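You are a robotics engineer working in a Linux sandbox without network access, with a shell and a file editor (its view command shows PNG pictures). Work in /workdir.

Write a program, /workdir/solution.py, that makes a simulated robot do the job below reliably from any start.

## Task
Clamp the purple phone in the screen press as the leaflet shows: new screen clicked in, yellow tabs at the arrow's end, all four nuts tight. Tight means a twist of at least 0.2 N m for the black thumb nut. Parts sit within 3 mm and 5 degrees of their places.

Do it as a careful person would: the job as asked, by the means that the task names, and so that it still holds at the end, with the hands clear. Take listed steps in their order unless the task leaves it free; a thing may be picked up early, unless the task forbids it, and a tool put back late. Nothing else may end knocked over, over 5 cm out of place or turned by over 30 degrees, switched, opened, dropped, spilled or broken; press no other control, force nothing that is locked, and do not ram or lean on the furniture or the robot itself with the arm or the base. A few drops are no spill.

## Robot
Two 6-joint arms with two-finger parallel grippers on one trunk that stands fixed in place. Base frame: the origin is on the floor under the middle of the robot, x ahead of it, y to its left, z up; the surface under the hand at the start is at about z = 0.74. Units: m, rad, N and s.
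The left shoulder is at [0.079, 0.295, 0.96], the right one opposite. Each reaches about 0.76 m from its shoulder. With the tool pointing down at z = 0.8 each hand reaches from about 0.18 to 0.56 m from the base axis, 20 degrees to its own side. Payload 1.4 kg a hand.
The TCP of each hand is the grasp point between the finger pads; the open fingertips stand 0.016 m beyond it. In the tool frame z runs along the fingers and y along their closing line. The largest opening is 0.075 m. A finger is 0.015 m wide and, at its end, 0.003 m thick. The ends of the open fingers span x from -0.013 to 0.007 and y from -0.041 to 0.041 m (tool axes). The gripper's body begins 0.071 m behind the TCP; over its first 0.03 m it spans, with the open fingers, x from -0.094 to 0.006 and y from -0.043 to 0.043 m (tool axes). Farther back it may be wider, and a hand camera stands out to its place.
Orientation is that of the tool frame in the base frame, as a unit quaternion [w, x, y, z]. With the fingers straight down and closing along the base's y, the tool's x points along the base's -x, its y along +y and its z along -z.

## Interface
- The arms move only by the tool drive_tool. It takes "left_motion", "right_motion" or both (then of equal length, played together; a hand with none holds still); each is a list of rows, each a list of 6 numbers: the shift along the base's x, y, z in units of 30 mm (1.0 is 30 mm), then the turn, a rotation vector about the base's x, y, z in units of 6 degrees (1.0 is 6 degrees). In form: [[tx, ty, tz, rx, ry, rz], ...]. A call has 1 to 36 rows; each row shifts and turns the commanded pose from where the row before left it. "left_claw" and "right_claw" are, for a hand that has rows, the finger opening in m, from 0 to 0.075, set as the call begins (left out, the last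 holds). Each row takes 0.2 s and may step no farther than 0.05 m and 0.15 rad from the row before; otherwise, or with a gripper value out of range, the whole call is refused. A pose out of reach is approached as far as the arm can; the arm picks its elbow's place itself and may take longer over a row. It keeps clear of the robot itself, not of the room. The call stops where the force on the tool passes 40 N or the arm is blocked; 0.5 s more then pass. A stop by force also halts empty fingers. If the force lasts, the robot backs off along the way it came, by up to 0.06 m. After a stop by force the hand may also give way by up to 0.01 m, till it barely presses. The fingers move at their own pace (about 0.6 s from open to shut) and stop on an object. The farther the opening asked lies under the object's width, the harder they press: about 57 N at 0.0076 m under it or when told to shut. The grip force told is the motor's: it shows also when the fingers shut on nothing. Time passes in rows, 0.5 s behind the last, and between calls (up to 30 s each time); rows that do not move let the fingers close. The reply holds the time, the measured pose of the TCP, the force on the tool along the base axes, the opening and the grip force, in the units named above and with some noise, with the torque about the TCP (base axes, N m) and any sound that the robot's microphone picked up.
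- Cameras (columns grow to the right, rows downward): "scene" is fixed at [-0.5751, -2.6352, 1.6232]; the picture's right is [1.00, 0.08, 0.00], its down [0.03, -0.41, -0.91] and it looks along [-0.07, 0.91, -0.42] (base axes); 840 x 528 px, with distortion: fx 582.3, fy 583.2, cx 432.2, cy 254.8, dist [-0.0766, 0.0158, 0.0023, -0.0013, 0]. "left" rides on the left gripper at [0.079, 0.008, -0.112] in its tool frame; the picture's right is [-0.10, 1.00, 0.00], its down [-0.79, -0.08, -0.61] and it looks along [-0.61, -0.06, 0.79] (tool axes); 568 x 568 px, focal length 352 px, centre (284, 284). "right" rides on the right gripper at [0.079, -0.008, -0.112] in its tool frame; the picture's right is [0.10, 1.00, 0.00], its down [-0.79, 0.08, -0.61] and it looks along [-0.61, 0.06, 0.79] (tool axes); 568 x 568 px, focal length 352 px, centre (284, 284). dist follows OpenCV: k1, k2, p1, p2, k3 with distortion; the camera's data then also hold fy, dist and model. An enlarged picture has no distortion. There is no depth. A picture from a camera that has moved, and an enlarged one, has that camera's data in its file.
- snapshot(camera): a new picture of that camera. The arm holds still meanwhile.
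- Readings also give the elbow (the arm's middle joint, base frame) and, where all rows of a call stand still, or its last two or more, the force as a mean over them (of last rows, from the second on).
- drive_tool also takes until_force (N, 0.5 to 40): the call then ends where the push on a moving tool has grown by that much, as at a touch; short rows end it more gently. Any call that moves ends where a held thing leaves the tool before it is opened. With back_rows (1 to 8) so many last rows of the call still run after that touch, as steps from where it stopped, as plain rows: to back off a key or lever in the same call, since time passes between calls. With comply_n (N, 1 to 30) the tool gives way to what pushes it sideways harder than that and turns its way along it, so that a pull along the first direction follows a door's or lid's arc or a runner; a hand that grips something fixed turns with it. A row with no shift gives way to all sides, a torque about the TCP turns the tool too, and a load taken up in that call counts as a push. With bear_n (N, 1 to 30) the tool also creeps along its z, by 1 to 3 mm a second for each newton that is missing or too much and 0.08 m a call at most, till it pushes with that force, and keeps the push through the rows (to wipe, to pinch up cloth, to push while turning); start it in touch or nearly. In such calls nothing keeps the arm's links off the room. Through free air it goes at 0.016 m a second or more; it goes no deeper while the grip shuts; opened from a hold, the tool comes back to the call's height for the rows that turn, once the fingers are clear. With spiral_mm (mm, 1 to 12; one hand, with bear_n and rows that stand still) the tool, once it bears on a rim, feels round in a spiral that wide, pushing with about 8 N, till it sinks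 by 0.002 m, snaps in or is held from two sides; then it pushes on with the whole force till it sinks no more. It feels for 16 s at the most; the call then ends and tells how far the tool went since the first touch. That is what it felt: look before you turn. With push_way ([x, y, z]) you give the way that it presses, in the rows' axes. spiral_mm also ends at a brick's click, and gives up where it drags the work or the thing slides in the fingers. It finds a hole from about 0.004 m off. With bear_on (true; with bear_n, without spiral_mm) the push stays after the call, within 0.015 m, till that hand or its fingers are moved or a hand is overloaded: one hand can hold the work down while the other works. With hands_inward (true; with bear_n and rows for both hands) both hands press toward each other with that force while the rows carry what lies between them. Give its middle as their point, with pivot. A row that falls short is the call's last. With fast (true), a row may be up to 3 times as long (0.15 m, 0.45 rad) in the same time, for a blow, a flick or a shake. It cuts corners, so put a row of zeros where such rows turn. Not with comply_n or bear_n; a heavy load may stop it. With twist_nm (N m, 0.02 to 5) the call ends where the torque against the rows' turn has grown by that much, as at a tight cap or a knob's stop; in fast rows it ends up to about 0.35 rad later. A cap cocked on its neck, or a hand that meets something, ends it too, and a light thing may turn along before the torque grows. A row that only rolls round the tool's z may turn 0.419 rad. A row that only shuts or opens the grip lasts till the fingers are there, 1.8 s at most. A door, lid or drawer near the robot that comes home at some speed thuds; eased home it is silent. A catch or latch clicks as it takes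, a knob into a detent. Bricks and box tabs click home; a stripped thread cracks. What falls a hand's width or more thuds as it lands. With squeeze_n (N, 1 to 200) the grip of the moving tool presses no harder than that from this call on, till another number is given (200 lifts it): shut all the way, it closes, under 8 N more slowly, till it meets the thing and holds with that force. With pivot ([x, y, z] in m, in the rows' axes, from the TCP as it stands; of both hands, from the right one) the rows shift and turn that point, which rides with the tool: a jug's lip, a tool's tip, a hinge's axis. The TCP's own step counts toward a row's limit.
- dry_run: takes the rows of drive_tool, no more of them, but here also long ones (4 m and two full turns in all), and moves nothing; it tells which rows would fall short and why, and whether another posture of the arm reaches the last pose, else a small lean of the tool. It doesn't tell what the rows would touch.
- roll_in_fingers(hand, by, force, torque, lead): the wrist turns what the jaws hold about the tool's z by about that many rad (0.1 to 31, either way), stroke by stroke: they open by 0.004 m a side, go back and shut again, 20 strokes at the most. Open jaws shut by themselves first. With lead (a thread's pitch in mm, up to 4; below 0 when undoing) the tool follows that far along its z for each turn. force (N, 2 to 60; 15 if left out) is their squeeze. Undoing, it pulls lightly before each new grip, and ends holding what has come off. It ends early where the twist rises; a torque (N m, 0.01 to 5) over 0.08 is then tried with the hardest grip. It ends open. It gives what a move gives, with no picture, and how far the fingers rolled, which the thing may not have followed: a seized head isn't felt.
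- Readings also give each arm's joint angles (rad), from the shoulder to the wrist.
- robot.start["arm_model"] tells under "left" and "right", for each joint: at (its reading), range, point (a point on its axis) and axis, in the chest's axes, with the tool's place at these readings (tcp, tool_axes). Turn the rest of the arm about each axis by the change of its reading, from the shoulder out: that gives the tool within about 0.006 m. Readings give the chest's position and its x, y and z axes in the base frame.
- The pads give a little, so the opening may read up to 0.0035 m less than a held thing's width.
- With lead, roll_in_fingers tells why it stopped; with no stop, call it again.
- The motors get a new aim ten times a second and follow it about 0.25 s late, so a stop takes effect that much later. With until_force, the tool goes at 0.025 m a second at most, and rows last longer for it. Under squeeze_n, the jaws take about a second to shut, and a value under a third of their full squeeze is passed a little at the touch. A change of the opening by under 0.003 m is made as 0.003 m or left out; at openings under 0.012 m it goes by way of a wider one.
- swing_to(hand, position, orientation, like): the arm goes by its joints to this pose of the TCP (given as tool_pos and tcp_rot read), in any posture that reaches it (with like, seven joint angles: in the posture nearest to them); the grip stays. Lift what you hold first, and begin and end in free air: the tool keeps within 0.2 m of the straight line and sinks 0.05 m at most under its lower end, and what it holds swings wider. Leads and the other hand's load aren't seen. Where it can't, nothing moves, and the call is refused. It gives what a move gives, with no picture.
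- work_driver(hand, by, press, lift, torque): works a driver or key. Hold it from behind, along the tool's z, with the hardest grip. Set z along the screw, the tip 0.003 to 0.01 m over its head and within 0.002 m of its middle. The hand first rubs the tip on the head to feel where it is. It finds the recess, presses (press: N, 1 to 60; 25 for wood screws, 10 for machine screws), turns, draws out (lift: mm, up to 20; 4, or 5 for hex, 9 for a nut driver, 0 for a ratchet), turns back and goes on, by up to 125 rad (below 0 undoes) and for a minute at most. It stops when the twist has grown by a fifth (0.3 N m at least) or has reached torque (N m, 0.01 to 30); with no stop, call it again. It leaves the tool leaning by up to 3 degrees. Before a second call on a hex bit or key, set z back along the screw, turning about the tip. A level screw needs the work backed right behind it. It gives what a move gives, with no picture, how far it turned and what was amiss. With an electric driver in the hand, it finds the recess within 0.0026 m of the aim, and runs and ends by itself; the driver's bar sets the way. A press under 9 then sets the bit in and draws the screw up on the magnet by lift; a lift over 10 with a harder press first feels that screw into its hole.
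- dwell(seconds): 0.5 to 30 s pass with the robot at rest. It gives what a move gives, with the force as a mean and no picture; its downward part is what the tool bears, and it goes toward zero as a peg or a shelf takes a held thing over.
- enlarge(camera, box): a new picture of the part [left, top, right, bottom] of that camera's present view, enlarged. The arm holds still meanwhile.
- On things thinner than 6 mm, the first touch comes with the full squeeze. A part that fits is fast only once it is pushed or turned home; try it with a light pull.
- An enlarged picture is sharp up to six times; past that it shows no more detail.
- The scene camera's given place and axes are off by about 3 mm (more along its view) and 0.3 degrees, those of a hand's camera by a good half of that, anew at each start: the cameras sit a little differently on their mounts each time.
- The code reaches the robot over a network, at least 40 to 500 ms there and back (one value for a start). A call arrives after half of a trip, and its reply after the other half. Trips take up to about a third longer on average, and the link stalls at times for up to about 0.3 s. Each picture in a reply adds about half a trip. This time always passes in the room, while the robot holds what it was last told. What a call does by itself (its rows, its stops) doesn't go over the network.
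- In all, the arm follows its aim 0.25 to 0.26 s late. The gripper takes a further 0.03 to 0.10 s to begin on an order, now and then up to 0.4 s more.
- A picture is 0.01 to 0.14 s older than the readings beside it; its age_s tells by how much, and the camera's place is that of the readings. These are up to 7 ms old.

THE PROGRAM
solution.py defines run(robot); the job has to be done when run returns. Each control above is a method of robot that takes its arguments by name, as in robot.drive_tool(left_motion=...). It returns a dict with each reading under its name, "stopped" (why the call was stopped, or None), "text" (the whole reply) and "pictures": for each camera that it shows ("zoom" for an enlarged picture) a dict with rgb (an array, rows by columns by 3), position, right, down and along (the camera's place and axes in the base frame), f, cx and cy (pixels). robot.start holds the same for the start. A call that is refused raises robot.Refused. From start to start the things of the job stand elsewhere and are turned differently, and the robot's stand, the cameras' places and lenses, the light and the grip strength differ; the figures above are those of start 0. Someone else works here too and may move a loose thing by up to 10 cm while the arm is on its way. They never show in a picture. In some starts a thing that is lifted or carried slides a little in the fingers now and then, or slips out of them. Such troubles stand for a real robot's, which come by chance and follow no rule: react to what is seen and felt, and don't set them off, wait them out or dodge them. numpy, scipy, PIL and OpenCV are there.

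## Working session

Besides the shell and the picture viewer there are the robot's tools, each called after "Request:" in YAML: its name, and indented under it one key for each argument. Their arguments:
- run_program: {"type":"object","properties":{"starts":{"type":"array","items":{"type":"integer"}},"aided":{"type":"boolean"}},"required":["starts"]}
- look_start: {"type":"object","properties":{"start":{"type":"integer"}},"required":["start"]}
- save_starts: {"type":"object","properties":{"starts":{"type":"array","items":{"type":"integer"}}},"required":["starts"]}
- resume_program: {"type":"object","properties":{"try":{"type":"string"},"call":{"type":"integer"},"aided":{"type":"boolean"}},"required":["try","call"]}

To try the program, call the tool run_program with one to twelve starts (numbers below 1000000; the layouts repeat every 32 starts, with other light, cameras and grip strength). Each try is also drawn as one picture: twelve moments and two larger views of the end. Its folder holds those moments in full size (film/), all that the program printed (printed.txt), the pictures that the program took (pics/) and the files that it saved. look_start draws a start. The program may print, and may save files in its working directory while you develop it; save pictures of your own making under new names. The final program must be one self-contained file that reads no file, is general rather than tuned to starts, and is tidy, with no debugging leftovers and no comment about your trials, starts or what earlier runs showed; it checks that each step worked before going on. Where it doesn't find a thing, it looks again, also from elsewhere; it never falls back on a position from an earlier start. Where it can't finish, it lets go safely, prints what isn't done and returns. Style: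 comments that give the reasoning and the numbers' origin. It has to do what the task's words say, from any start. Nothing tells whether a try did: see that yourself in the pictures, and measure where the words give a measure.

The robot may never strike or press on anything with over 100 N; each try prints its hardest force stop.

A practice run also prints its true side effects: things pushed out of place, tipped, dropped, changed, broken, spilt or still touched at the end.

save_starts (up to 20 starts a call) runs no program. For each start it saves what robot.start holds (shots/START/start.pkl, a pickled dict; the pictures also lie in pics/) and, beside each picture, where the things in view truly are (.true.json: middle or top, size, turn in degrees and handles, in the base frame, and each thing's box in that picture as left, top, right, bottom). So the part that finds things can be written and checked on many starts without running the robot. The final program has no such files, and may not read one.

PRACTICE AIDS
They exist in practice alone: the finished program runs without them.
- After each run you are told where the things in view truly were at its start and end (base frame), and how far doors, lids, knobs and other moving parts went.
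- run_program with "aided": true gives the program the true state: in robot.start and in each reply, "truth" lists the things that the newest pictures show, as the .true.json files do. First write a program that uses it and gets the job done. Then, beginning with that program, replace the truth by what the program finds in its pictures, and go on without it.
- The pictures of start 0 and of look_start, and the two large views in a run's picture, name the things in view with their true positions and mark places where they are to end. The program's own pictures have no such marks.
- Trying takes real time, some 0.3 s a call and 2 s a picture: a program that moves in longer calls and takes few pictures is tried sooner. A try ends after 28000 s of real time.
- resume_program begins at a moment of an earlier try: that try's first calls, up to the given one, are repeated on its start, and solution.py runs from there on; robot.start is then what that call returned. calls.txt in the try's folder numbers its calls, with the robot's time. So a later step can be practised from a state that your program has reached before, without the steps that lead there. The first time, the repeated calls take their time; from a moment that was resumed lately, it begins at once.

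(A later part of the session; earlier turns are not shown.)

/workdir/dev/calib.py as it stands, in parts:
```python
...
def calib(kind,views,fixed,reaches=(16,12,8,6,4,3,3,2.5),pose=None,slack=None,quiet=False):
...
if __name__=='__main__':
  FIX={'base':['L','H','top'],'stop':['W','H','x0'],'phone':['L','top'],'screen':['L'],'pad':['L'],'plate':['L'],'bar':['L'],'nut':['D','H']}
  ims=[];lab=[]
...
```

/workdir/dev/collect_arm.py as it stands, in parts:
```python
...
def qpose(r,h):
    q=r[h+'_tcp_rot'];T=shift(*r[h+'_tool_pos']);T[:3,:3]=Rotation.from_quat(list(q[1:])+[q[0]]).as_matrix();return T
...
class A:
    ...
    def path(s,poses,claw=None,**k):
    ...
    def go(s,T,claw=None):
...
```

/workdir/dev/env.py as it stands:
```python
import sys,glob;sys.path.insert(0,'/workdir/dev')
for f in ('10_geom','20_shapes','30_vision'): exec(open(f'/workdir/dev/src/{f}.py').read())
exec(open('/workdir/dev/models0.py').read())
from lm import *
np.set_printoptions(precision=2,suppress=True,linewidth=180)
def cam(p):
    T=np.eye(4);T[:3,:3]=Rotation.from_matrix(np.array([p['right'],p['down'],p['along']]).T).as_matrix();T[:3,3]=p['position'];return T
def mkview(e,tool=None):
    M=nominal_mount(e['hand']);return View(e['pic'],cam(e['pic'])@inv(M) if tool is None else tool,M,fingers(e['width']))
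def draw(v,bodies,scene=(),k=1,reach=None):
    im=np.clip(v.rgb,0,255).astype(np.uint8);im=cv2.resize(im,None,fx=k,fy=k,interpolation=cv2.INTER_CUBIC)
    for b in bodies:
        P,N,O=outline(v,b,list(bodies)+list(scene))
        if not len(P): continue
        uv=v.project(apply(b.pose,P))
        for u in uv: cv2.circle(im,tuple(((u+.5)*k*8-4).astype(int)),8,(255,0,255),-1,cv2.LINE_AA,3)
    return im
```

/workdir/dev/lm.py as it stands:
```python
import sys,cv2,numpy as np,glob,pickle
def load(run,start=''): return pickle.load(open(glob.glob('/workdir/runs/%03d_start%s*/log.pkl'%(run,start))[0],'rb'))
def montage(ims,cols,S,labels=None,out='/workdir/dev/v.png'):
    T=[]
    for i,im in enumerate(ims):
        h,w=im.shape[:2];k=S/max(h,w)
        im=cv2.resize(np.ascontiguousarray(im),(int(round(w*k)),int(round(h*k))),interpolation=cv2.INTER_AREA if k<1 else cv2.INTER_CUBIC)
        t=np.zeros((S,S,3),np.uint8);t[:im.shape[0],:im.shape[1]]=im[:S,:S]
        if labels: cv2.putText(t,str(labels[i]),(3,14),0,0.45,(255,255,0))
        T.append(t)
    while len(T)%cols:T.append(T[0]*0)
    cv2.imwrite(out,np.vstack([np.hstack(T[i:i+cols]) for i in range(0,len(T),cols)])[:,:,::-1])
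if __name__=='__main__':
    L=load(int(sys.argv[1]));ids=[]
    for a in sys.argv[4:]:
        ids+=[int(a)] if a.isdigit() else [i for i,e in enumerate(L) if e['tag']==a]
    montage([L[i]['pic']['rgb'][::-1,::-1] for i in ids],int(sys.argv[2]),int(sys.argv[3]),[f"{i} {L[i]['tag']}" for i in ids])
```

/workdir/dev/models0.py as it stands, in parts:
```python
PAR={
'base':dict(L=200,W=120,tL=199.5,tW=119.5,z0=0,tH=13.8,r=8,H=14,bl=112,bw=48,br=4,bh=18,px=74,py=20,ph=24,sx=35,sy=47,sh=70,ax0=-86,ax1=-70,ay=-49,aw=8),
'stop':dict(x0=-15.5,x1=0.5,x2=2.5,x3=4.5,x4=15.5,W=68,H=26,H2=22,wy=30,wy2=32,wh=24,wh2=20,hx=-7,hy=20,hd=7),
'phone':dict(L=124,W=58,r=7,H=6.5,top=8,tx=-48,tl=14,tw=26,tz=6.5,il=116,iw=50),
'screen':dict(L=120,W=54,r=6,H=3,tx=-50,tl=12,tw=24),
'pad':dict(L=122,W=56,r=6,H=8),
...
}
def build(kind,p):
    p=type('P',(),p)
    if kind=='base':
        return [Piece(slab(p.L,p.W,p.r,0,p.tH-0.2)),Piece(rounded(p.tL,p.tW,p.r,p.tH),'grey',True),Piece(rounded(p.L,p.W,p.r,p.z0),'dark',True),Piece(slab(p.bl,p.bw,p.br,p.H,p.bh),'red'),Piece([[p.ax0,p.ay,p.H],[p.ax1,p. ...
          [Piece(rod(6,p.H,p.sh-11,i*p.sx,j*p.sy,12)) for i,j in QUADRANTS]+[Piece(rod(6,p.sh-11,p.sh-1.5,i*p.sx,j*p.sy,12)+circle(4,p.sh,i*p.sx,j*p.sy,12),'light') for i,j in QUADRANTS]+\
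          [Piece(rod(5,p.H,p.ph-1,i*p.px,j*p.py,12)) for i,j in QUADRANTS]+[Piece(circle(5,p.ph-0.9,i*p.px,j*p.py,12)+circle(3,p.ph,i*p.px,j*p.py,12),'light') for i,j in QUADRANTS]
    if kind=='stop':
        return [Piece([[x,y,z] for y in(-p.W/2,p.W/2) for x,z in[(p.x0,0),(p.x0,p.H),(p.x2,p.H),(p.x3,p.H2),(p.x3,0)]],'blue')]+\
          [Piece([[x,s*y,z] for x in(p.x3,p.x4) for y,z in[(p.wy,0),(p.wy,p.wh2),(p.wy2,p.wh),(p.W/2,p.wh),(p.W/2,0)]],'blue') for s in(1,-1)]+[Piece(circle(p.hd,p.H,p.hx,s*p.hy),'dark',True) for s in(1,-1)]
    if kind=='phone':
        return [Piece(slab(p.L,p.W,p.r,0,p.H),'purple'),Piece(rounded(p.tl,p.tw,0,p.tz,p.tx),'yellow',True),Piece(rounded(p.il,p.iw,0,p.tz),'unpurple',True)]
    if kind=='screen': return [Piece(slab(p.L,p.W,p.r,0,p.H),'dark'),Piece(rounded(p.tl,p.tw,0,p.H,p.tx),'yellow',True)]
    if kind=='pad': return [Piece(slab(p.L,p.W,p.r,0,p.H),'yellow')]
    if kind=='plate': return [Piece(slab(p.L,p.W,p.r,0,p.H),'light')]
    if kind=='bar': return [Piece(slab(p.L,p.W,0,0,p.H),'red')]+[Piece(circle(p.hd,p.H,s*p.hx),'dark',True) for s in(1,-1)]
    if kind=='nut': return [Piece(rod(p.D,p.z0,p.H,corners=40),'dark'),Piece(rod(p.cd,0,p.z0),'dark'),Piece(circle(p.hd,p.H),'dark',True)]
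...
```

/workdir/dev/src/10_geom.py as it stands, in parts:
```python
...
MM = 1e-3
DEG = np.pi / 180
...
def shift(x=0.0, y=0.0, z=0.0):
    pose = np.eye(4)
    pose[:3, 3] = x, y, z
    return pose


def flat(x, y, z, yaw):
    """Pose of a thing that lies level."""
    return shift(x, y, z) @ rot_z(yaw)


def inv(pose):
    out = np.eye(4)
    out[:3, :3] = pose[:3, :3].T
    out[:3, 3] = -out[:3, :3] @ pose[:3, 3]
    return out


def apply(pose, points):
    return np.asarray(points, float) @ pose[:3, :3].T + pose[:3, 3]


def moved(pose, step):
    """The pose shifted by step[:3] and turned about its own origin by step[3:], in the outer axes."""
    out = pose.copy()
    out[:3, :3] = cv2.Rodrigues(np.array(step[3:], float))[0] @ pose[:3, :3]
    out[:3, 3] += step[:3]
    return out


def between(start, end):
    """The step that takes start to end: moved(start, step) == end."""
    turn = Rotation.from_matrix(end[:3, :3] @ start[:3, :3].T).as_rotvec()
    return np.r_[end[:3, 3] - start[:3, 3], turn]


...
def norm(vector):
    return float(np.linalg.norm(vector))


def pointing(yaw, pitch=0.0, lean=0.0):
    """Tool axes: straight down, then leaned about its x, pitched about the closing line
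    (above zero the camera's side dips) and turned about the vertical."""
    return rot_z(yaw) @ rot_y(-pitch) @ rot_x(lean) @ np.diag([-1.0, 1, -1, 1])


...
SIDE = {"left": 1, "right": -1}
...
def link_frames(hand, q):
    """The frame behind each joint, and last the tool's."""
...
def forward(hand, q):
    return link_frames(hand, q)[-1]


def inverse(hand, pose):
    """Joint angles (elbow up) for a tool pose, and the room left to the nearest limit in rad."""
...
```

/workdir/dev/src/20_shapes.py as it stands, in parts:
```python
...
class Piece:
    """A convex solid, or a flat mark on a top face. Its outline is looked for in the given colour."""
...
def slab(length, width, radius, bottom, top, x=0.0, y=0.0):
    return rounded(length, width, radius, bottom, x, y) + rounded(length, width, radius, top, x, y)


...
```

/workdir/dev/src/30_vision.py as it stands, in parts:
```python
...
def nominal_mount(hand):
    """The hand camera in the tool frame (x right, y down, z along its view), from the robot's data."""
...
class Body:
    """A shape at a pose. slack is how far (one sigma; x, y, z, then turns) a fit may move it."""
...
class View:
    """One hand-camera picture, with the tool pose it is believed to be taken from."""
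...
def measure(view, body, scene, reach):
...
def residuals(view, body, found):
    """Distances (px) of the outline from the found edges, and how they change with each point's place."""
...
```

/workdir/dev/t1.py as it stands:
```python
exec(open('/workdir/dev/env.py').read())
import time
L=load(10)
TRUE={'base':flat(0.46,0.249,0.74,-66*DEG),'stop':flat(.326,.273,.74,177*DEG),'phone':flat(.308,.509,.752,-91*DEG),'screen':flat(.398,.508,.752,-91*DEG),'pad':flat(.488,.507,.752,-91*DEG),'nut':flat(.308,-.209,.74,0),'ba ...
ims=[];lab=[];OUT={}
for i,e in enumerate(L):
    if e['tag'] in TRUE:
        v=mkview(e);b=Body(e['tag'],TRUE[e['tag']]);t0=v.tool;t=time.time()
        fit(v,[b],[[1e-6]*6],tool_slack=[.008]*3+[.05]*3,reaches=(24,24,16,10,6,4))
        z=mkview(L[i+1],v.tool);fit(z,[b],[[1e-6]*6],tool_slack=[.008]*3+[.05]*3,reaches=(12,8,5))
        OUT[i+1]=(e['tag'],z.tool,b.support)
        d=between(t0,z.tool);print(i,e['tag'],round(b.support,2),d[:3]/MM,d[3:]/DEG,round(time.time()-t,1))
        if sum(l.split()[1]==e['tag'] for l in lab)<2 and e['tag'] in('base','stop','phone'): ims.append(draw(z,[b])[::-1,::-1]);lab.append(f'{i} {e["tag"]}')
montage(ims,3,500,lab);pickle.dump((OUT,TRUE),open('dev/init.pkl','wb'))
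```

View /workdir/dev/v.png

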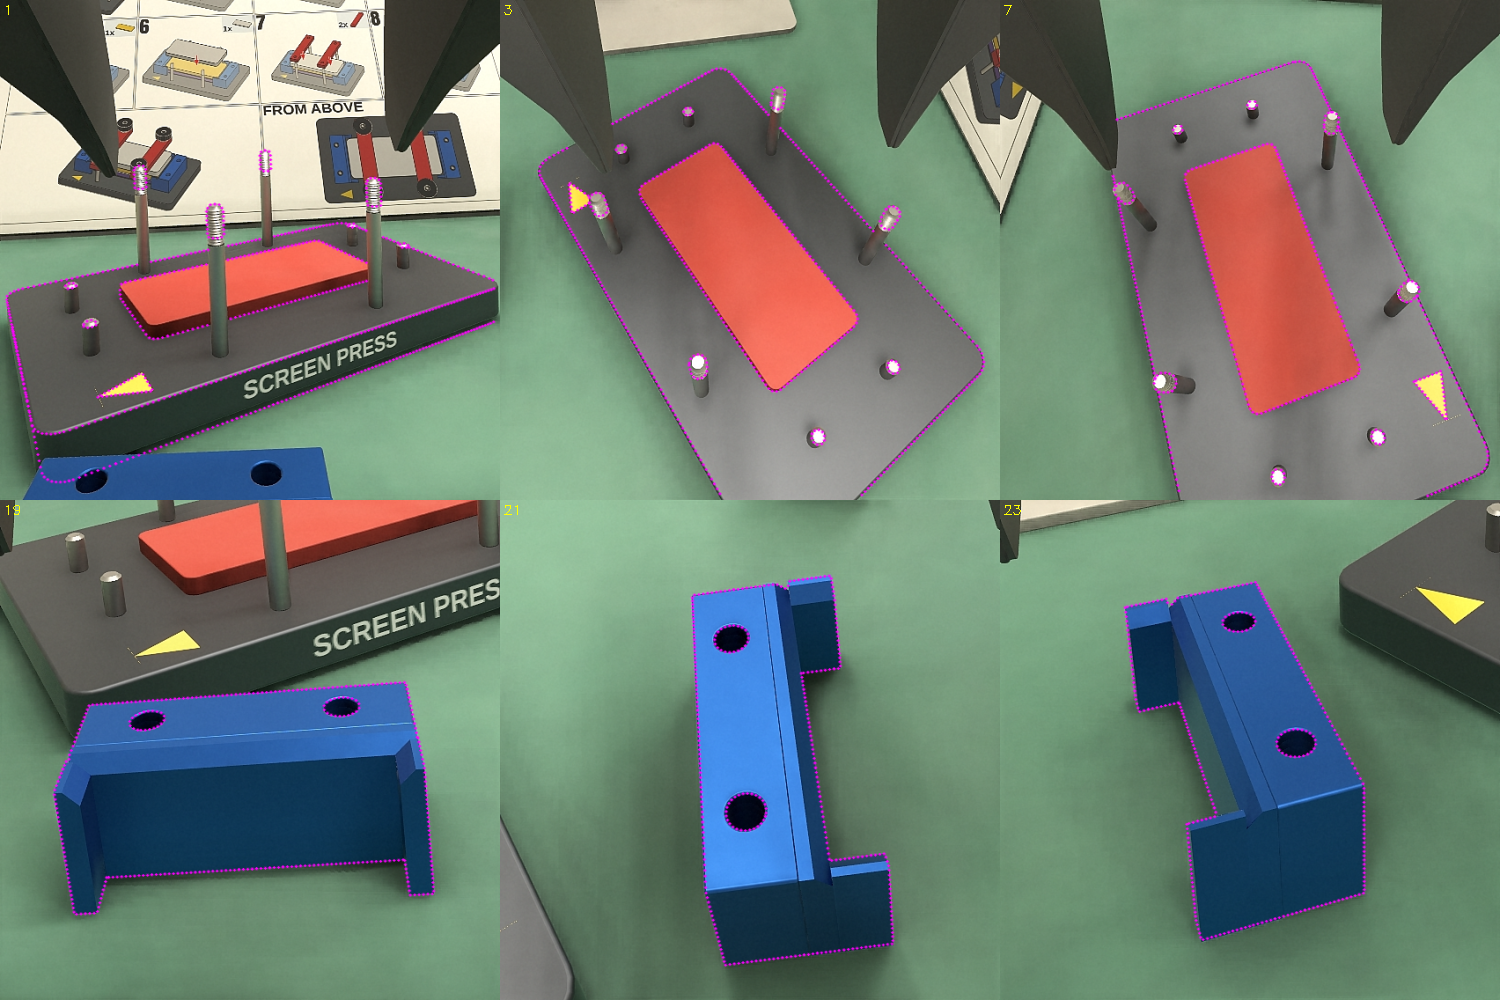

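```bash
cd /workdir; cat > dev/t2.py <<'E'
exec(open('/workdir/dev/env.py').read())
L=load(10)
c=lambda i,b:L[i]['pic']['rgb'][::-1,::-1][b[1]:b[1]+b[2],b[0]:b[0]+b[2]]
g=lambda im:(255*(im/255.)**0.6).astype(np.uint8)
montage([c(37,(160,350,170)),c(37,(170,160,210)),c(33,(40,380,200)),g(c(45,(330,330,200))),L[95]['pic']['rgb'][::-1,::-1],L[97]['pic']['rgb'][::-1,::-1],L[99]['pic']['rgb'][::-1,::-1],L[64]['pic']['rgb'][::-1,::-1]],4,400)
E
python3 dev/t2.py
```

```text
(no output)
```

View /workdir/dev/v.png

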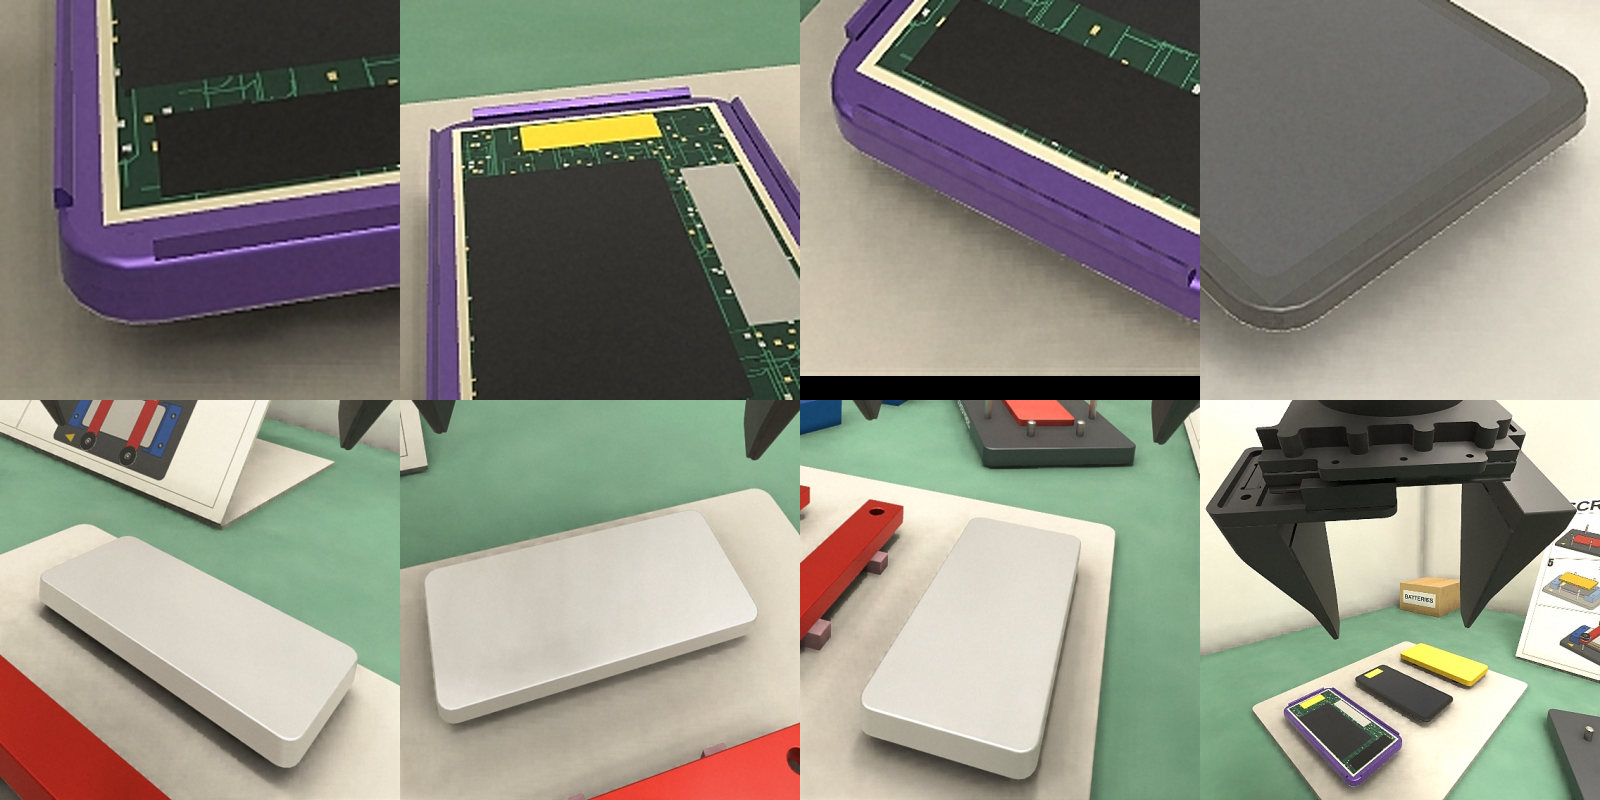

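```bash
cd /workdir; python3 - <<'E'
s=open('dev/models0.py').read()
a=s.index("PAR={");b=s.index("def build")
s=s[:a]+'''PAR={
'base':dict(L=200,W=120,tL=199.6,tW=119.2,z0=0,tH=15,r=8,H=16,bl=110,bw=48,br=4,bh=21,px=76.3,py=20,ph=27,sx=36,sy=46,sh=70,ax0=-80.5,ax1=-64,ay=-49,aw=6.1),
'stop':dict(x0=-15.5,x1=0.5,x2=3.3,x3=5.9,x4=15.5,W=68,H=26,H2=23.3,wy=29.6,wy2=33,wh=26,wh2=23,hx=-7.6,hy=20,hd=7.3),
'phone':dict(L=124,W=58,r=7,H=6,top=8,tx=-49.4,tl=12,tw=25,tz=6,il=114,iw=50,lx=53,ly=20,lw=.8,b=.6),
'screen':dict(L=120,W=54,r=6,H=3,tx=-50,tl=12,tw=25,b=.6),
'pad':dict(L=122,W=56,r=6,H=8,b=.5),
'plate':dict(L=123,W=57,r=6,H=10,b=.4),
'bar':dict(L=114,W=20,H=10,hx=46,hd=8),
'nut':dict(D=26,z0=6.7,H=17,cd=15,hd=6.6),
}
def bev(L,W,r,H,b):
    return slab(L,W,r,b,H-b)+slab(L-2*b,W-2*b,r-b,0,H)
'''+s[b:]
s=s.replace("Piece(slab(p.L,p.W,p.r,0,p.H),'purple'),","Piece(bev(p.L,p.W,p.r,p.H,p.b),'purple')]+[Piece(slab(2*p.lx,p.lw,0,p.H-1,p.top,0,s*(p.W-p.lw)/2),'purple') for s in(1,-1)]+[Piece(slab(p.lw,2*p.ly,0,p.H-1,p.top,s*(p.L-p.lw)/2,0),'purple') for s in(1,-1)]+[")
for c in('dark','yellow','light'): s=s.replace(f"[Piece(slab(p.L,p.W,p.r,0,p.H),'{c}')",f"[Piece(bev(p.L,p.W,p.r,p.H,p.b),'{c}')")
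open('dev/models0.py','w').write(s)
s=open('dev/calib.py').read()
s=s.replace("'base':['L','H','top']","'base':['L','W','z0','sy']").replace("'phone':['L','top'],'screen':['L'],'pad':['L'],'plate':['L']","'phone':['L','top','lw'],'screen':['L','H'],'pad':['L','H'],'plate':['L','H']")
open('dev/calib.py','w').write(s)
E
python3 dev/t1.py >/dev/null; python3 dev/calib.py base phone screen pad plate | grep -v inl
cat > dev/t3.py <<'E'
exec(open('/workdir/dev/calib.py').read().split("if __name__")[0])
R={}
allv=[]
for st,P in((6,flat(.452,.194,.74,89*DEG)),(15,flat(.46,.249,.74,-66*DEG))):
    L=load(9,str(st));R[st]=[];corr=np.zeros(6)
    for i,e in enumerate(L):
        best=None
        for c in (corr,np.zeros(6)):
          v=mkview(e);t0=v.tool;b=Body('base',P);v.tool=moved(t0,c)
          fit(v,[b],[[1e-6]*6],tool_slack=[.008]*3+[.05]*3,reaches=(24,24,16,10,6))
          cov=fit(v,[b],[[1e-6]*6],tool_slack=[.008]*3+[.05]*3,reaches=(6,4,2.5))
          if best is None or b.support>best[0]: best=(b.support,v,cov)
        sup,v,cov=best;d=between(t0,v.tool)
        if sup>.6: corr=d;R[st].append((e,t0,v.tool,cov[6:,6:]));w=mkview(e,inv(P)@v.tool);allv.append(w)
        if sup<.6 or 'again' in e['tag'] or (i+1<len(L) and 'again' in L[i+1]['tag']): print(st,i,e['tag'],round(sup,2),d[:3]/MM,d[3:]/DEG)
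pickle.dump(R,open('dev/errdata.pkl','wb'))
calib('base',allv[::2],['L','W','z0','sy'],reaches=(3,2.5,2.5),pose=np.eye(4))
E
python3 dev/t3.py | grep -v "^ "
```

```text
base {'L': 200.0, 'W': 120.0, 'tL': 199.34, 'tW': 118.71, 'z0': 0.0, 'tH': 14.67, 'r': 7.58, 'H': 15.52, 'bl': 109.97, 'bw': 47.81, 'br': 3.98, 'bh': 20.76, 'px': 76.04, 'py': 20.05, 'ph': 26.75, 'sx': 36.08, 'sy': 46.0, 'sh': 66.62, 'ax0': -80.24, 'ax1': -64.09, 'ay': -49.02, 'aw': 6.07}
phone {'L': 124.0, 'W': 57.97, 'r': 8.26, 'H': 6.22, 'top': 8.0, 'tx': -49.39, 'tl': 12.2, 'tw': 25.07, 'tz': 6.23, 'il': 114.05, 'iw': 50.01, 'lx': 54.0, 'ly': 21.04, 'lw': 0.8, 'b': 0.99}
screen {'L': 120.0, 'W': 54.11, 'r': 6.17, 'H': 3.0, 'tx': -49.4, 'tl': 11.74, 'tw': 24.97, 'b': 0.83}
pad {'L': 122.0, 'W': 55.84, 'r': 5.86, 'H': 8.0, 'b': 0.48}
plate {'L': 123.0, 'W': 56.32, 'r': 5.49, 'H': 10.0, 'b': -0.43}
6 5 base 0.92 [1.66 2.89 2.19] [-1.51 -0.16  1.82]
6 6 base again 0.92 [2.14 2.99 2.95] [-1.59 -0.24  1.91]
6 12 base 0.87 [-2.55  1.37  0.4 ] [ 0.05 -0.23  2.13]
6 13 base again 0.9 [-1.83  2.14  0.21] [-0.01  0.26  2.15]
6 19 base 0.92 [ 1.71 -1.61 -0.53] [-0.47 -0.95  1.94]
6 20 base again 0.91 [ 1.13 -1.33 -1.05] [-0.39 -1.07  1.95]
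6 26 base 0.88 [-2.22  3.6   0.02] [-0.67  0.6   1.73]
6 27 base again 0.87 [-2.27  4.29 -0.05] [-0.68  0.45  1.83]
6 33 base 0.92 [3.8  1.04 1.69] [-1.33 -0.51  1.7 ]
6 34 base again 0.92 [3.99 3.06 0.8 ] [-1.28 -0.47  2.04]
15 5 base 0.91 [-3.11  1.79  0.23] [ 0.33 -2.5  -1.21]
15 6 base again 0.91 [-2.44  2.48 -0.47] [ 0.27 -2.57 -1.06]
15 12 base 0.89 [ 0.07 -4.22  2.3 ] [ 0.39 -2.8  -1.42]
15 13 base again 0.89 [ 0.44 -2.78  1.95] [ 0.38 -2.69 -1.18]
15 19 base 0.87 [-2.44 -0.19  0.62] [ 0.85 -2.7  -1.42]
15 20 base again 0.88 [-2.39  1.3   0.6 ] [ 0.87 -2.67 -1.03]
15 26 base 0.74 [-3.7   0.52  4.23] [ 1.   -2.97 -1.12]
15 27 base again 0.76 [-3.32  1.9   4.38] [ 1.03 -2.9  -0.79]
15 33 base 0.85 [-0.92  0.16  2.56] [ 0.13 -2.71 -1.09]
15 34 base again 0.86 [-0.82  0.79  2.1 ] [ 0.34 -2.61 -0.95]
base {'L': 200.0, 'W': 120.0, 'tL': 198.67, 'tW': 118.79, 'z0': 0.0, 'tH': 12.12, 'r': 7.31, 'H': 12.59, 'bl': 109.6, 'bw': 47.52, 'br': 3.91, 'bh': 18.18, 'px': 76.13, 'py': 20.0, 'ph': 24.09, 'sx': 35.97, 'sy': 46.0, 'sh': 66.08, 'ax0': -80.55, 'ax1': -63.97, 'ay': -49.05, 'aw': 6.17}
```

```bash
cd /workdir; sed -i "s/^'base':dict.*/'base':dict(L=200,W=120,tL=199.2,tW=118.9,z0=0,tH=15.3,r=7.6,H=16,bl=109.8,bw=47.7,br=4,bh=21.2,px=76,py=20,ph=27.3,sx=36,sy=46,sh=69.5,ax0=-80.4,ax1=-64,ay=-49,aw=6.1),/" dev/models0.py; python3 dev/t3.py >/dev/null; cat > dev/t4.py <<'E'
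exec(open('/workdir/dev/env.py').read())
R=pickle.load(open('dev/errdata.pkl','rb'))
AX=[2,1,1,1,0,2]
def grav(h,q):
    F=link_frames(h,q);sg=SIDE[h];sgn=[-sg,1,1,1,-sg,-sg]
    coms=[(1,[0,0,.13],1.5),(2,[-.05,0,.12],1.0),(3,[0,0,.05],.45),(4,[0,0,.04],.4),(5,[0,0,.09],.7)]
    t=np.zeros(6)
    for j in range(6):
        for k,c,m in coms:
            if k>=j: t[j]+=sgn[j]*F[j][:3,AX[j]]@np.cross(apply(F[k],c)-F[j][:3,3],[0,0,-9.8*m])
    return t
for st,D in R.items():
  h='left';Q=[inverse(h,d[1])[0] for d in D];G=[grav(h,q) for q in Q]
  lag=[np.sign(inverse(h,d[0]['cmd'])[0]-q) for d,q in zip(D,Q)]
  dq=[np.zeros(6)]+[np.sign(b-a) for a,b in zip(Q,Q[1:])]
  for use in ('o','om','omg','omgt','omgtb','omgtl','omgts'):
    def f(x,raw=False):
        r=[]
        for d,q,g,l,m in zip(D,Q,G,lag,dq):
            qq=q+x[:6]
            if 'g' in use: qq=qq+x[6:12]*g
            if 'b' in use: qq=qq+x[24:30]*m
            if 'l' in use: qq=qq+x[24:30]*l
            if 's' in use: qq=qq+x[24:30]*np.sin(q)+x[30:36]*np.cos(q)
            T=forward(h,qq)
            if 'm' in use: T=T@moved(np.eye(4),x[12:18])
            if 't' in use: T=moved(np.eye(4),x[18:24])@T
            e=between(d[2],T)
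            r.append(e if raw else e/np.r_[[.0007]*3,[.003]*3])
        return np.array(r) if raw else np.r_[np.ravel(r),x/np.r_[[.05]*6,[.005]*6,[.003]*3,[.005]*3,[.002]*3,[.01]*3,[.01]*12]]
    s=least_squares(f,np.zeros(36),loss='soft_l1',x_scale=0.01);e=f(s.x,True);x=s.x
    print(st,use,'rms mm',e[:,:3].std(0)/MM,'deg',e[:,3:].std(0)/DEG)
    if use in('omgtb',):print('   off',x[:6]/DEG,'g',x[6:12]/DEG,'m',x[12:15]/MM,x[15:18]/DEG,'t',x[18:21]/MM,x[21:24]/DEG,'b',x[24:30]/DEG)
E
python3 dev/t4.py
```

```text
6 o rms mm [1.11 1.87 0.85] deg [0.45 0.44 0.17]
6 om rms mm [0.82 1.05 0.75] deg [0.37 0.37 0.15]
6 omg rms mm [0.88 1.08 0.76] deg [0.35 0.34 0.15]
6 omgt rms mm [0.65 1.06 0.63] deg [0.34 0.32 0.14]
6 omgtb rms mm [0.64 0.84 0.63] deg [0.32 0.31 0.11]
   off [-0.67  1.7  -1.18 -0.8  -0.77  1.63] g [-0.   -0.06  0.16  0.03 -0.53  0.  ] m [ 1.4  -0.87 -2.64] [ 0.27  0.28 -0.01] t [ 1.71  7.18 -0.51] [ 0.21 -0.45 -0.46] b [-0.1  -0.02 -0.   -0.06 -0.08 -0.05]
6 omgtl rms mm [0.63 0.94 0.57] deg [0.33 0.32 0.11]
6 omgts rms mm [0.6  1.05 0.65] deg [0.33 0.31 0.12]
15 o rms mm [1.46 1.96 2.42] deg [0.26 0.42 0.13]
15 om rms mm [1.83 1.35 2.15] deg [0.23 0.32 0.13]
15 omg rms mm [1.1  1.32 0.69] deg [0.25 0.45 0.14]
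15 omgt rms mm [0.44 0.88 0.57] deg [0.24 0.3  0.13]
15 omgtb rms mm [0.43 0.79 0.58] deg [0.23 0.29 0.14]
   off [ 0.91 -0.34  0.12 -3.28  0.44 -0.8 ] g [-0.    0.03  0.12  0.01  0.12  0.  ] m [ 0.18  1.17 -2.2 ] [-0.23  0.22  0.  ] t [-0.84  0.86 -0.2 ] [ 0.02 -0.46  0.47] b [-0.08 -0.04 -0.02 -0.05 -0.04 -0.01]
15 omgtl rms mm [0.48 0.93 0.58] deg [0.22 0.28 0.12]
15 omgts rms mm [0.44 0.88 0.58] deg [0.24 0.29 0.13]
```

```bash
cd /workdir; cat >> dev/models0.py <<'E'
PAR['fing']=dict(w=75,xn0=5.5,xf0=-4,t0=2.5,i0=0.3,z0=16, xn1=7,xf1=-7,t1=3,z1=13.5,i1=0, xn2=6,xf2=-30,t2=6,z2=-12, xn3=5,xf3=-52,t3=14,z3=-36, xn4=4,xf4=-72,t4=21,z4=-54)
_b=build
def build(kind,p,w=None):
    if kind!='fing': return _b(kind,p)
    w=p['w'] if w is None else w
    def ring(k,s): return [[p[x+str(k)],s*(w/2+t),p['z%d'%k]] for x in('xn','xf') for t in(p.get('i%d'%k,0),p['t%d'%k])]
    P=[]
    for s in(1,-1):
        P+=[Piece(ring(0,s)+ring(1,s)+ring(2,s),'dark'),Piece(ring(2,s)+ring(3,s),'dark'),Piece(ring(3,s)+ring(4,s),'dark')]
        P.append(Piece([[x,s*(w/2+t),z] for x in(p['xn4']+2,-92) for t in(-1,23) for z in(p['z4']+3,-72)]))
    P.append(Piece(slab(104,100,0,-110,-60,-44)))
    return P
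E
cat > dev/t5.py <<'E'
exec(open('/workdir/dev/env.py').read())
L=load(10);V=[]
def W(e): return e['width']/MM
for i,e in enumerate(L):
    if e['tag']=='gripper zoom' and i in(111,113,115,117,119):
        v=mkview(e);v.tool=inv(L[i-1]['other'])@v.tool;v.fingers=[];V.append((v,{111:75,113:0,115:75,117:30,119:58}[i],[.02]*3+[.08]*3))
for s in range(0,32,2):
    st=pickle.load(open(f'shots/{s}/start.pkl','rb'))
    for h in SIDE: V.append((View(st['pictures'][h],np.eye(4),nominal_mount(h),[]),st[h+'_grip_width']/MM,[.0015]*3+[.002]*3))
for e in L:
    if e['tag']=='fingers' and e['hand']=='left' and e['width']>.02: V.append((View(e['pic'],np.eye(4),nominal_mount('left'),[]),W(e),[.0015]*3+[.002]*3))
p=dict(PAR['fing']);free=[k for k in p if k not in('w','z0','i1','z4','z3')];n=len(free);T0=[v[0].tool for v in V]
for v,w,sl in V[:5]:
    b=Body('fingers',np.eye(4),build('fing',p,w));best=None;t=v.tool
    for dx in np.linspace(-.02,.02,5):
      for dy in np.linspace(-.02,.02,5):
        v.tool=moved(t,[dx,dy,0,0,0,0]);fit(v,[b],[[1e-6]*6],tool_slack=[.01]*3+[.03]*3,reaches=(30,20,12,8))
        if best is None or b.support>best[0]:best=(b.support,v.tool)
    v.tool=best[1]
T0=[v[0].tool for v in V]
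for reach in(12,10,8,6,4,3,3):
    F=[]
    for v,w,sl in V:
        pcs=build('fing',p,w);D=[]
        for k in free:
            q=dict(p);q[k]+=.01;D.append([(a.points-b.points)/.01 for a,b in zip(build('fing',q,w),pcs)])
        b=Body('fingers',np.eye(4),pcs);f=measure(v,b,[b],reach);dP=np.zeros((len(f[0]),n,3))
        for j,(pt,o) in enumerate(zip(f[0],f[4])):
            X=pcs[o].points/MM;d=X[:,None]-X[None];t=np.clip(((pt/MM-X[None])*d).sum(-1)/((d*d).sum(-1)+1e-9),0,1)
            e=np.linalg.norm(X[None]+t[...,None]*d-pt/MM,axis=-1);a,c=np.unravel_index(e.argmin(),e.shape)
            dP[j]=[Dk[o][c]*(1-t[a,c])+Dk[o][a]*t[a,c] for Dk in D]
        F.append((list(f),dP,b))
    tot=np.zeros(n)
    for sc in(.6,.4,.3):
        N=n+6*len(V);A=np.zeros((N,N));A[:n,:n]+=np.eye(n)*1;y=np.zeros(N);rs=[]
        for i,((v,_,sl),(f,dP,b)) in enumerate(zip(V,F)):
            e,g,w=residuals(v,b,f);J=np.zeros((len(e),N));J[:,:n]=np.einsum('jk,jnk->jn',g,dP);S=slice(n+6*i,n+6*i+6)
            J[:,S]=-np.c_[g,np.cross(w-v.tool[:3,3],g)];I=np.diag(np.array(sl)**-2.);A[S,S]+=I;y[S]-=I@between(T0[i],v.tool)
            Wt=f[3]/(1+(e/(sc*reach))**2)**2*(1 if i<5 else .3);A+=J.T@(Wt[:,None]*J);y-=J.T@(Wt*e);rs.append(np.mean(np.abs(e)<1))
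        x=np.linalg.solve(A,y);tot+=x[:n]
        for i,((v,_,_),(f,dP,b)) in enumerate(zip(V,F)): v.tool=moved(v.tool,x[n+6*i:n+6*i+6]);f[0]=f[0]+np.einsum('n,jnk->jk',x[:n],dP)
    for k,d in zip(free,tot):p[k]+=d
print({k:round(float(x),1) for k,x in p.items()});print(np.array(rs))
D=np.array([between(np.eye(4),v[0].tool) for v in V[5:]])/np.r_[[MM]*3,[DEG]*3];print(D[:32].mean(0),D[:32].std(0));print(D[32:])
montage([draw(V[i][0],[Body('fingers',np.eye(4),build('fing',p,V[i][1]))])[::-1,::-1] for i in(0,2,5)],3,520)
E
python3 dev/t5.py
```

```text
{'w': 75.0, 'xn0': 1.0, 'xf0': -6.1, 't0': -0.1, 'i0': -0.3, 'z0': 16.0, 'xn1': 6.0, 'xf1': -1.0, 't1': 2.8, 'z1': 14.8, 'i1': 0.0, 'xn2': 7.1, 'xf2': -26.1, 't2': 6.6, 'z2': -12.6, 'xn3': 8.2, 'xf3': -41.8, 't3': 15.1, 'z3': -36.0, 'xn4': 8.8, 'xf4': -57.2, 't4': 22.0, 'z4': -54.0}
[0.88 0.96 0.84 0.67 0.63 0.94 0.96 0.93 0.98 0.97 0.94 0.95 0.93 0.86 0.93 0.93 0.92 0.93 0.93 0.94 0.95 0.93 0.96 0.92 0.93 0.93 0.97 0.91 0.92 0.93 0.9  0.94 0.94 0.93 0.93
 0.93 0.94 0.9  0.9  0.82 0.72]
[ 0.01  0.06  0.12 -0.   -0.    0.  ] [1.75 1.07 1.27 0.04 0.01 0.02]
[[ 0.5   0.89 -0.87 -0.07 -0.01  0.03]
 [ 0.24  0.88 -0.41 -0.08  0.01  0.03]
 [-0.19  0.85  0.04 -0.07  0.01  0.01]
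 [-0.5   0.83  0.3  -0.04  0.01 -0.  ]]
```

View /workdir/dev/v.png

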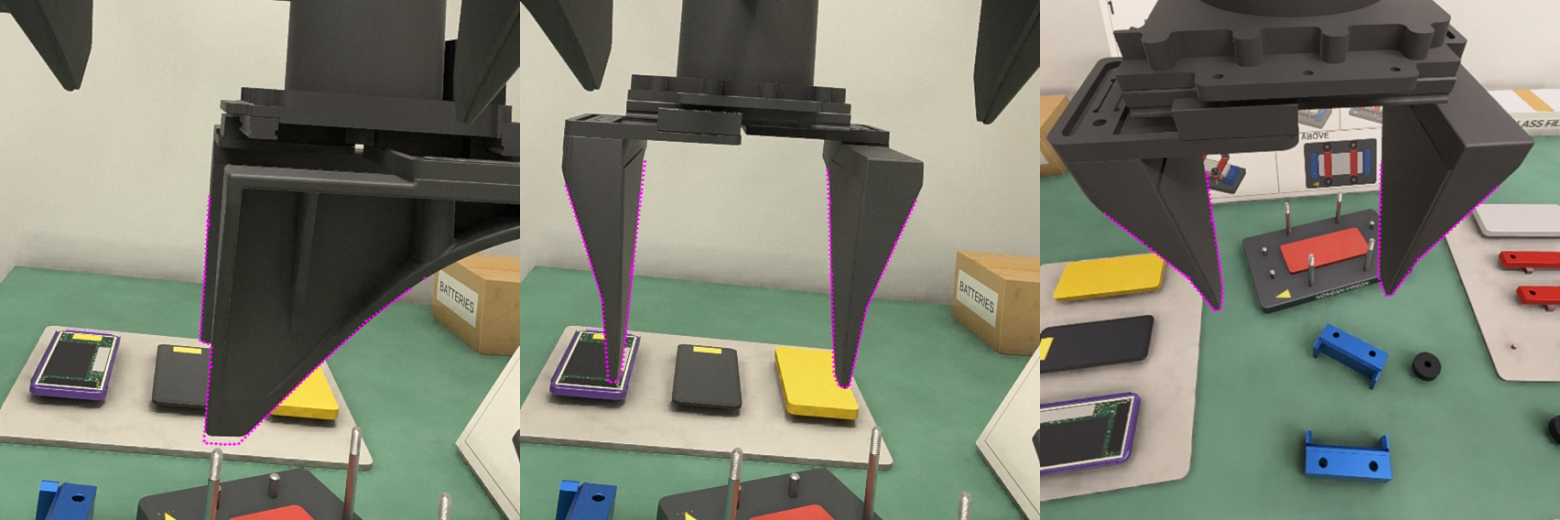

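```bash
cd /workdir; cat dev/src/10_geom.py dev/collect_arm.py > solution.py; cat >> solution.py <<'E'
np.set_printoptions(precision=2,suppress=True,linewidth=200)
def run(robot):
    h='left';L=A(robot,h)
    rng=np.random.default_rng(0)
    for T in (shift(0.45,0.25,0.86)@pointing(1.0),shift(0.5,0.15,0.85)@pointing(-0.3,0.4),shift(0.42,0.1,0.85)@pointing(-1.9,0.0)):
        L.go(T)
        r=robot.dry_run(left_motion=[[8,0,0,0,0,0]]);print(r['text'][:150])
        for d in np.arange(0,.25,.001):
            q,room=inverse(h,shift(d)@T)
            if room<0:print('mine short',.24-d,q);break
        import re
        sh=float(re.search(r'short by ([\d.]+)',r['text']).group(1));print(inverse(h,shift(.24-sh)@T))
    T=shift(0.45,0.25,0.86)@pointing(1.0);q0=inverse(h,T)[0]
    def err(): 
        P=qpose(L.last,h);return np.r_[between(T,P)[:3]/MM,(inverse(h,P)[0]-q0)/DEG]
    for name,amp,n,rep in (('none',0,0,1),('a',[.2,.2,.2,.6,.6,.8],8,1),('b',[.4,.4,.4,1.2,1.2,1.6],8,1),('c',[.4,.4,.4,1.2,1.2,1.6],14,1),('d',[.25,.25,.25,.7,.7,.9],6,2),('e',[.3,.3,.3,.8,.8,1],14,1)):
        E=[]
        for k in range(10):
            L.path([forward(h,q0+rng.choice([-1,1],6)*.03)]*2);P=[T]*2
            for i in range(n): P+=[forward(h,q0+np.array(amp)*DEG*[1,1,-1,1,1,1]*(1-i/n)*(-1)**i)]*rep
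            L.path(P+[T]);E.append(err())
        print(name,'rms',np.sqrt(np.mean(np.square(E),0)),'mean',np.mean(E,0)[:3])
E
```

```text
(no output)
```

Request:
run_program:
  starts: [15]

```text
start 15: the program crashed; ended at 9 s after 7 calls; force stops 0; side effects: none; picture: runs/011_start15/film.png
truly, at the start (base frame, m): screen press base middle [0.46, 0.249, 0.775], turned -66.0 degrees; purple phone middle [0.308, 0.509, 0.756], turned -91.0 degrees; yellow cushion pad middle [0.488, 0.507, 0.756], turned -91.0 degrees; pressure plate middle [0.491, -0.032, 0.757], turned -92.0 degrees; blue end stop middle [0.326, 0.273, 0.753], turned -3.0 degrees; red clamp bar middle [0.416, -0.029, 0.757], turned -92.0 degrees; blue end stop middle [0.287, 0.152, 0.753], turned -26.0 degrees; red clamp bar middle [0.361, -0.027, 0.757], turned -92.0 degrees; new black screen middle [0.398, 0.508, 0.753], turned -91.0 degrees; black thumb nut middle [0.222, 0.024, 0.748], turned 151.0 degrees; black thumb nut middle [0.211, -0.052, 0.748], turned -128.0 degrees; black thumb nut middle [0.269, -0.062, 0.753], turned 28.0 degrees; black thumb nut middle [0.308, -0.209, 0.748], turned 66.0 degrees; clamp rest middle [0.401, -0.028, 0.746], turned -92.0 degrees; leaflet middle [0.698, 0.226, 0.873], turned -91.0 degrees; phone rest middle [0.398, 0.508, 0.746], turned -91.0 degrees
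truly, at the end (base frame, m): screen press base middle [0.46, 0.249, 0.775], turned -66.0 degrees; purple phone middle [0.308, 0.509, 0.756], turned -91.0 degrees; yellow cushion pad middle [0.488, 0.507, 0.756], turned -91.0 degrees; pressure plate middle [0.491, -0.032, 0.757], turned -92.0 degrees; blue end stop middle [0.326, 0.273, 0.753], turned -3.0 degrees; red clamp bar middle [0.416, -0.029, 0.757], turned -92.0 degrees; blue end stop middle [0.287, 0.152, 0.753], turned -26.0 degrees; red clamp bar middle [0.361, -0.027, 0.757], turned -92.0 degrees; new black screen middle [0.398, 0.508, 0.753], turned -91.0 degrees; black thumb nut middle [0.222, 0.024, 0.748], turned 151.0 degrees; black thumb nut middle [0.211, -0.052, 0.748], turned -128.0 degrees; black thumb nut middle [0.269, -0.062, 0.753], turned 28.0 degrees; black thumb nut middle [0.308, -0.209, 0.748], turned 66.0 degrees; clamp rest middle [0.401, -0.028, 0.746], turned -92.0 degrees; leaflet middle [0.698, 0.226, 0.873], turned -91.0 degrees; phone rest middle [0.398, 0.508, 0.746], turned -91.0 degrees
left hand would fall short: row 1 (row 1: joint 4 at its end (1 is at the shoulder); short by 0.138 m and 0.0 rad; no clear posture reaches the last p
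mine short 0.13799999999999998 [0.03 1.24 0.35 1.55 1.57 1.03]
(array([0.03, 1.24, 0.35, 1.55, 1.57, 1.03]), np.float64(-0.011948608142723804))
left hand would fall short: row 1 (row 1: the arm can't take that pose from this posture; short by 0.128 m and 0.0 rad; no clear posture reaches the l
mine short 0.126 [ 0.26  1.32  0.24  1.18  1.56 -0.03]
(array([ 0.26,  1.26,  0.36,  1.12,  1.56, -0.03]), np.float64(0.006459423782360456))
left hand would fall short: row 1 (row 1: joint 4 at its end (1 is at the shoulder); short by 0.126 m and 0.0 rad; no clear posture reaches the last p
mine short 0.126 [ 0.48  1.29  0.28  1.56  1.57 -1.42]
(array([ 0.48,  1.29,  0.28,  1.56,  1.57, -1.42]), np.float64(-0.02813593435750783))
Traceback (most recent call last):
  File "solution.py", line 205, in run
    L.path([forward(h,q0+rng.choice([-1,1],6)*.03)]*2);P=[T]*2
    ~~~~~~^^^^^^^^^^^^^^^^^^^^^^^^^^^^^^^^^^^^^^^^^^^^
  File "solution.py", line 160, in path
    s.last=s.r.drive_tool(**a,**k)
           ~~~~~~~~~~~~~~^^^^^^^^^
Refused: row 1 steps farther than a row can; nothing moved
```

```bash
cd /workdir; python3 - <<'E'
s=open('solution.py').read()
a=s.index("    for T in (shift(0.45");b=s.index("    T=shift(0.45,0.25,0.86)@pointing(1.0);q0")
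s=s[:a]+s[b:].replace("q0=inverse(h,T)[0]\n","q0=inverse(h,T)[0];L.go(T)\n")
open('solution.py','w').write(s)
E
```

```text
(no output)
```

Request:
run_program:
  starts: [15]

```text
start 15: the program ran to its end; ended at 245 s after 121 calls; force stops 0; side effects: none; picture: runs/012_start15/film.png
truly, at the start (base frame, m): screen press base middle [0.46, 0.249, 0.775], turned -66.0 degrees; purple phone middle [0.308, 0.509, 0.756], turned -91.0 degrees; yellow cushion pad middle [0.488, 0.507, 0.756], turned -91.0 degrees; pressure plate middle [0.491, -0.032, 0.757], turned -92.0 degrees; blue end stop middle [0.326, 0.273, 0.753], turned -3.0 degrees; red clamp bar middle [0.416, -0.029, 0.757], turned -92.0 degrees; blue end stop middle [0.287, 0.152, 0.753], turned -26.0 degrees; red clamp bar middle [0.361, -0.027, 0.757], turned -92.0 degrees; new black screen middle [0.398, 0.508, 0.753], turned -91.0 degrees; black thumb nut middle [0.222, 0.024, 0.748], turned 151.0 degrees; black thumb nut middle [0.211, -0.052, 0.748], turned -128.0 degrees; black thumb nut middle [0.269, -0.062, 0.753], turned 28.0 degrees; black thumb nut middle [0.308, -0.209, 0.748], turned 66.0 degrees; clamp rest middle [0.401, -0.028, 0.746], turned -92.0 degrees; leaflet middle [0.698, 0.226, 0.873], turned -91.0 degrees; phone rest middle [0.398, 0.508, 0.746], turned -91.0 degrees
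truly, at the end (base frame, m): screen press base middle [0.46, 0.249, 0.775], turned -66.0 degrees; purple phone middle [0.308, 0.509, 0.756], turned -91.0 degrees; yellow cushion pad middle [0.488, 0.507, 0.756], turned -91.0 degrees; pressure plate middle [0.491, -0.032, 0.757], turned -92.0 degrees; blue end stop middle [0.326, 0.273, 0.753], turned -3.0 degrees; red clamp bar middle [0.416, -0.029, 0.757], turned -92.0 degrees; blue end stop middle [0.287, 0.152, 0.753], turned -26.0 degrees; red clamp bar middle [0.361, -0.027, 0.757], turned -92.0 degrees; new black screen middle [0.398, 0.508, 0.753], turned -91.0 degrees; black thumb nut middle [0.222, 0.024, 0.748], turned 151.0 degrees; black thumb nut middle [0.211, -0.052, 0.748], turned -128.0 degrees; black thumb nut middle [0.269, -0.062, 0.753], turned 28.0 degrees; black thumb nut middle [0.308, -0.209, 0.748], turned 66.0 degrees; clamp rest middle [0.401, -0.028, 0.746], turned -92.0 degrees; leaflet middle [0.698, 0.226, 0.873], turned -91.0 degrees; phone rest middle [0.398, 0.508, 0.746], turned -91.0 degrees
none rms [0.82 1.18 1.75 0.13 0.2  0.25 0.36 0.32 0.34] mean [-0.21  0.5  -0.65]
a rms [0.61 0.83 0.75 0.09 0.17 0.21 0.18 0.15 0.14] mean [0.02 0.63 0.57]
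b rms [0.56 0.59 0.54 0.13 0.14 0.17 0.11 0.3  0.37] mean [0.33 0.08 0.15]
c rms [0.82 1.33 0.49 0.3  0.19 0.4  0.29 0.35 0.54] mean [ 0.75 -1.3   0.1 ]
d rms [0.84 0.89 1.39 0.28 0.1  0.43 0.46 0.47 0.76] mean [ 0.63 -0.81  1.32]
e rms [0.5  0.6  2.58 0.2  0.22 0.35 0.59 0.36 0.57] mean [-0.08 -0.5   2.54]
```

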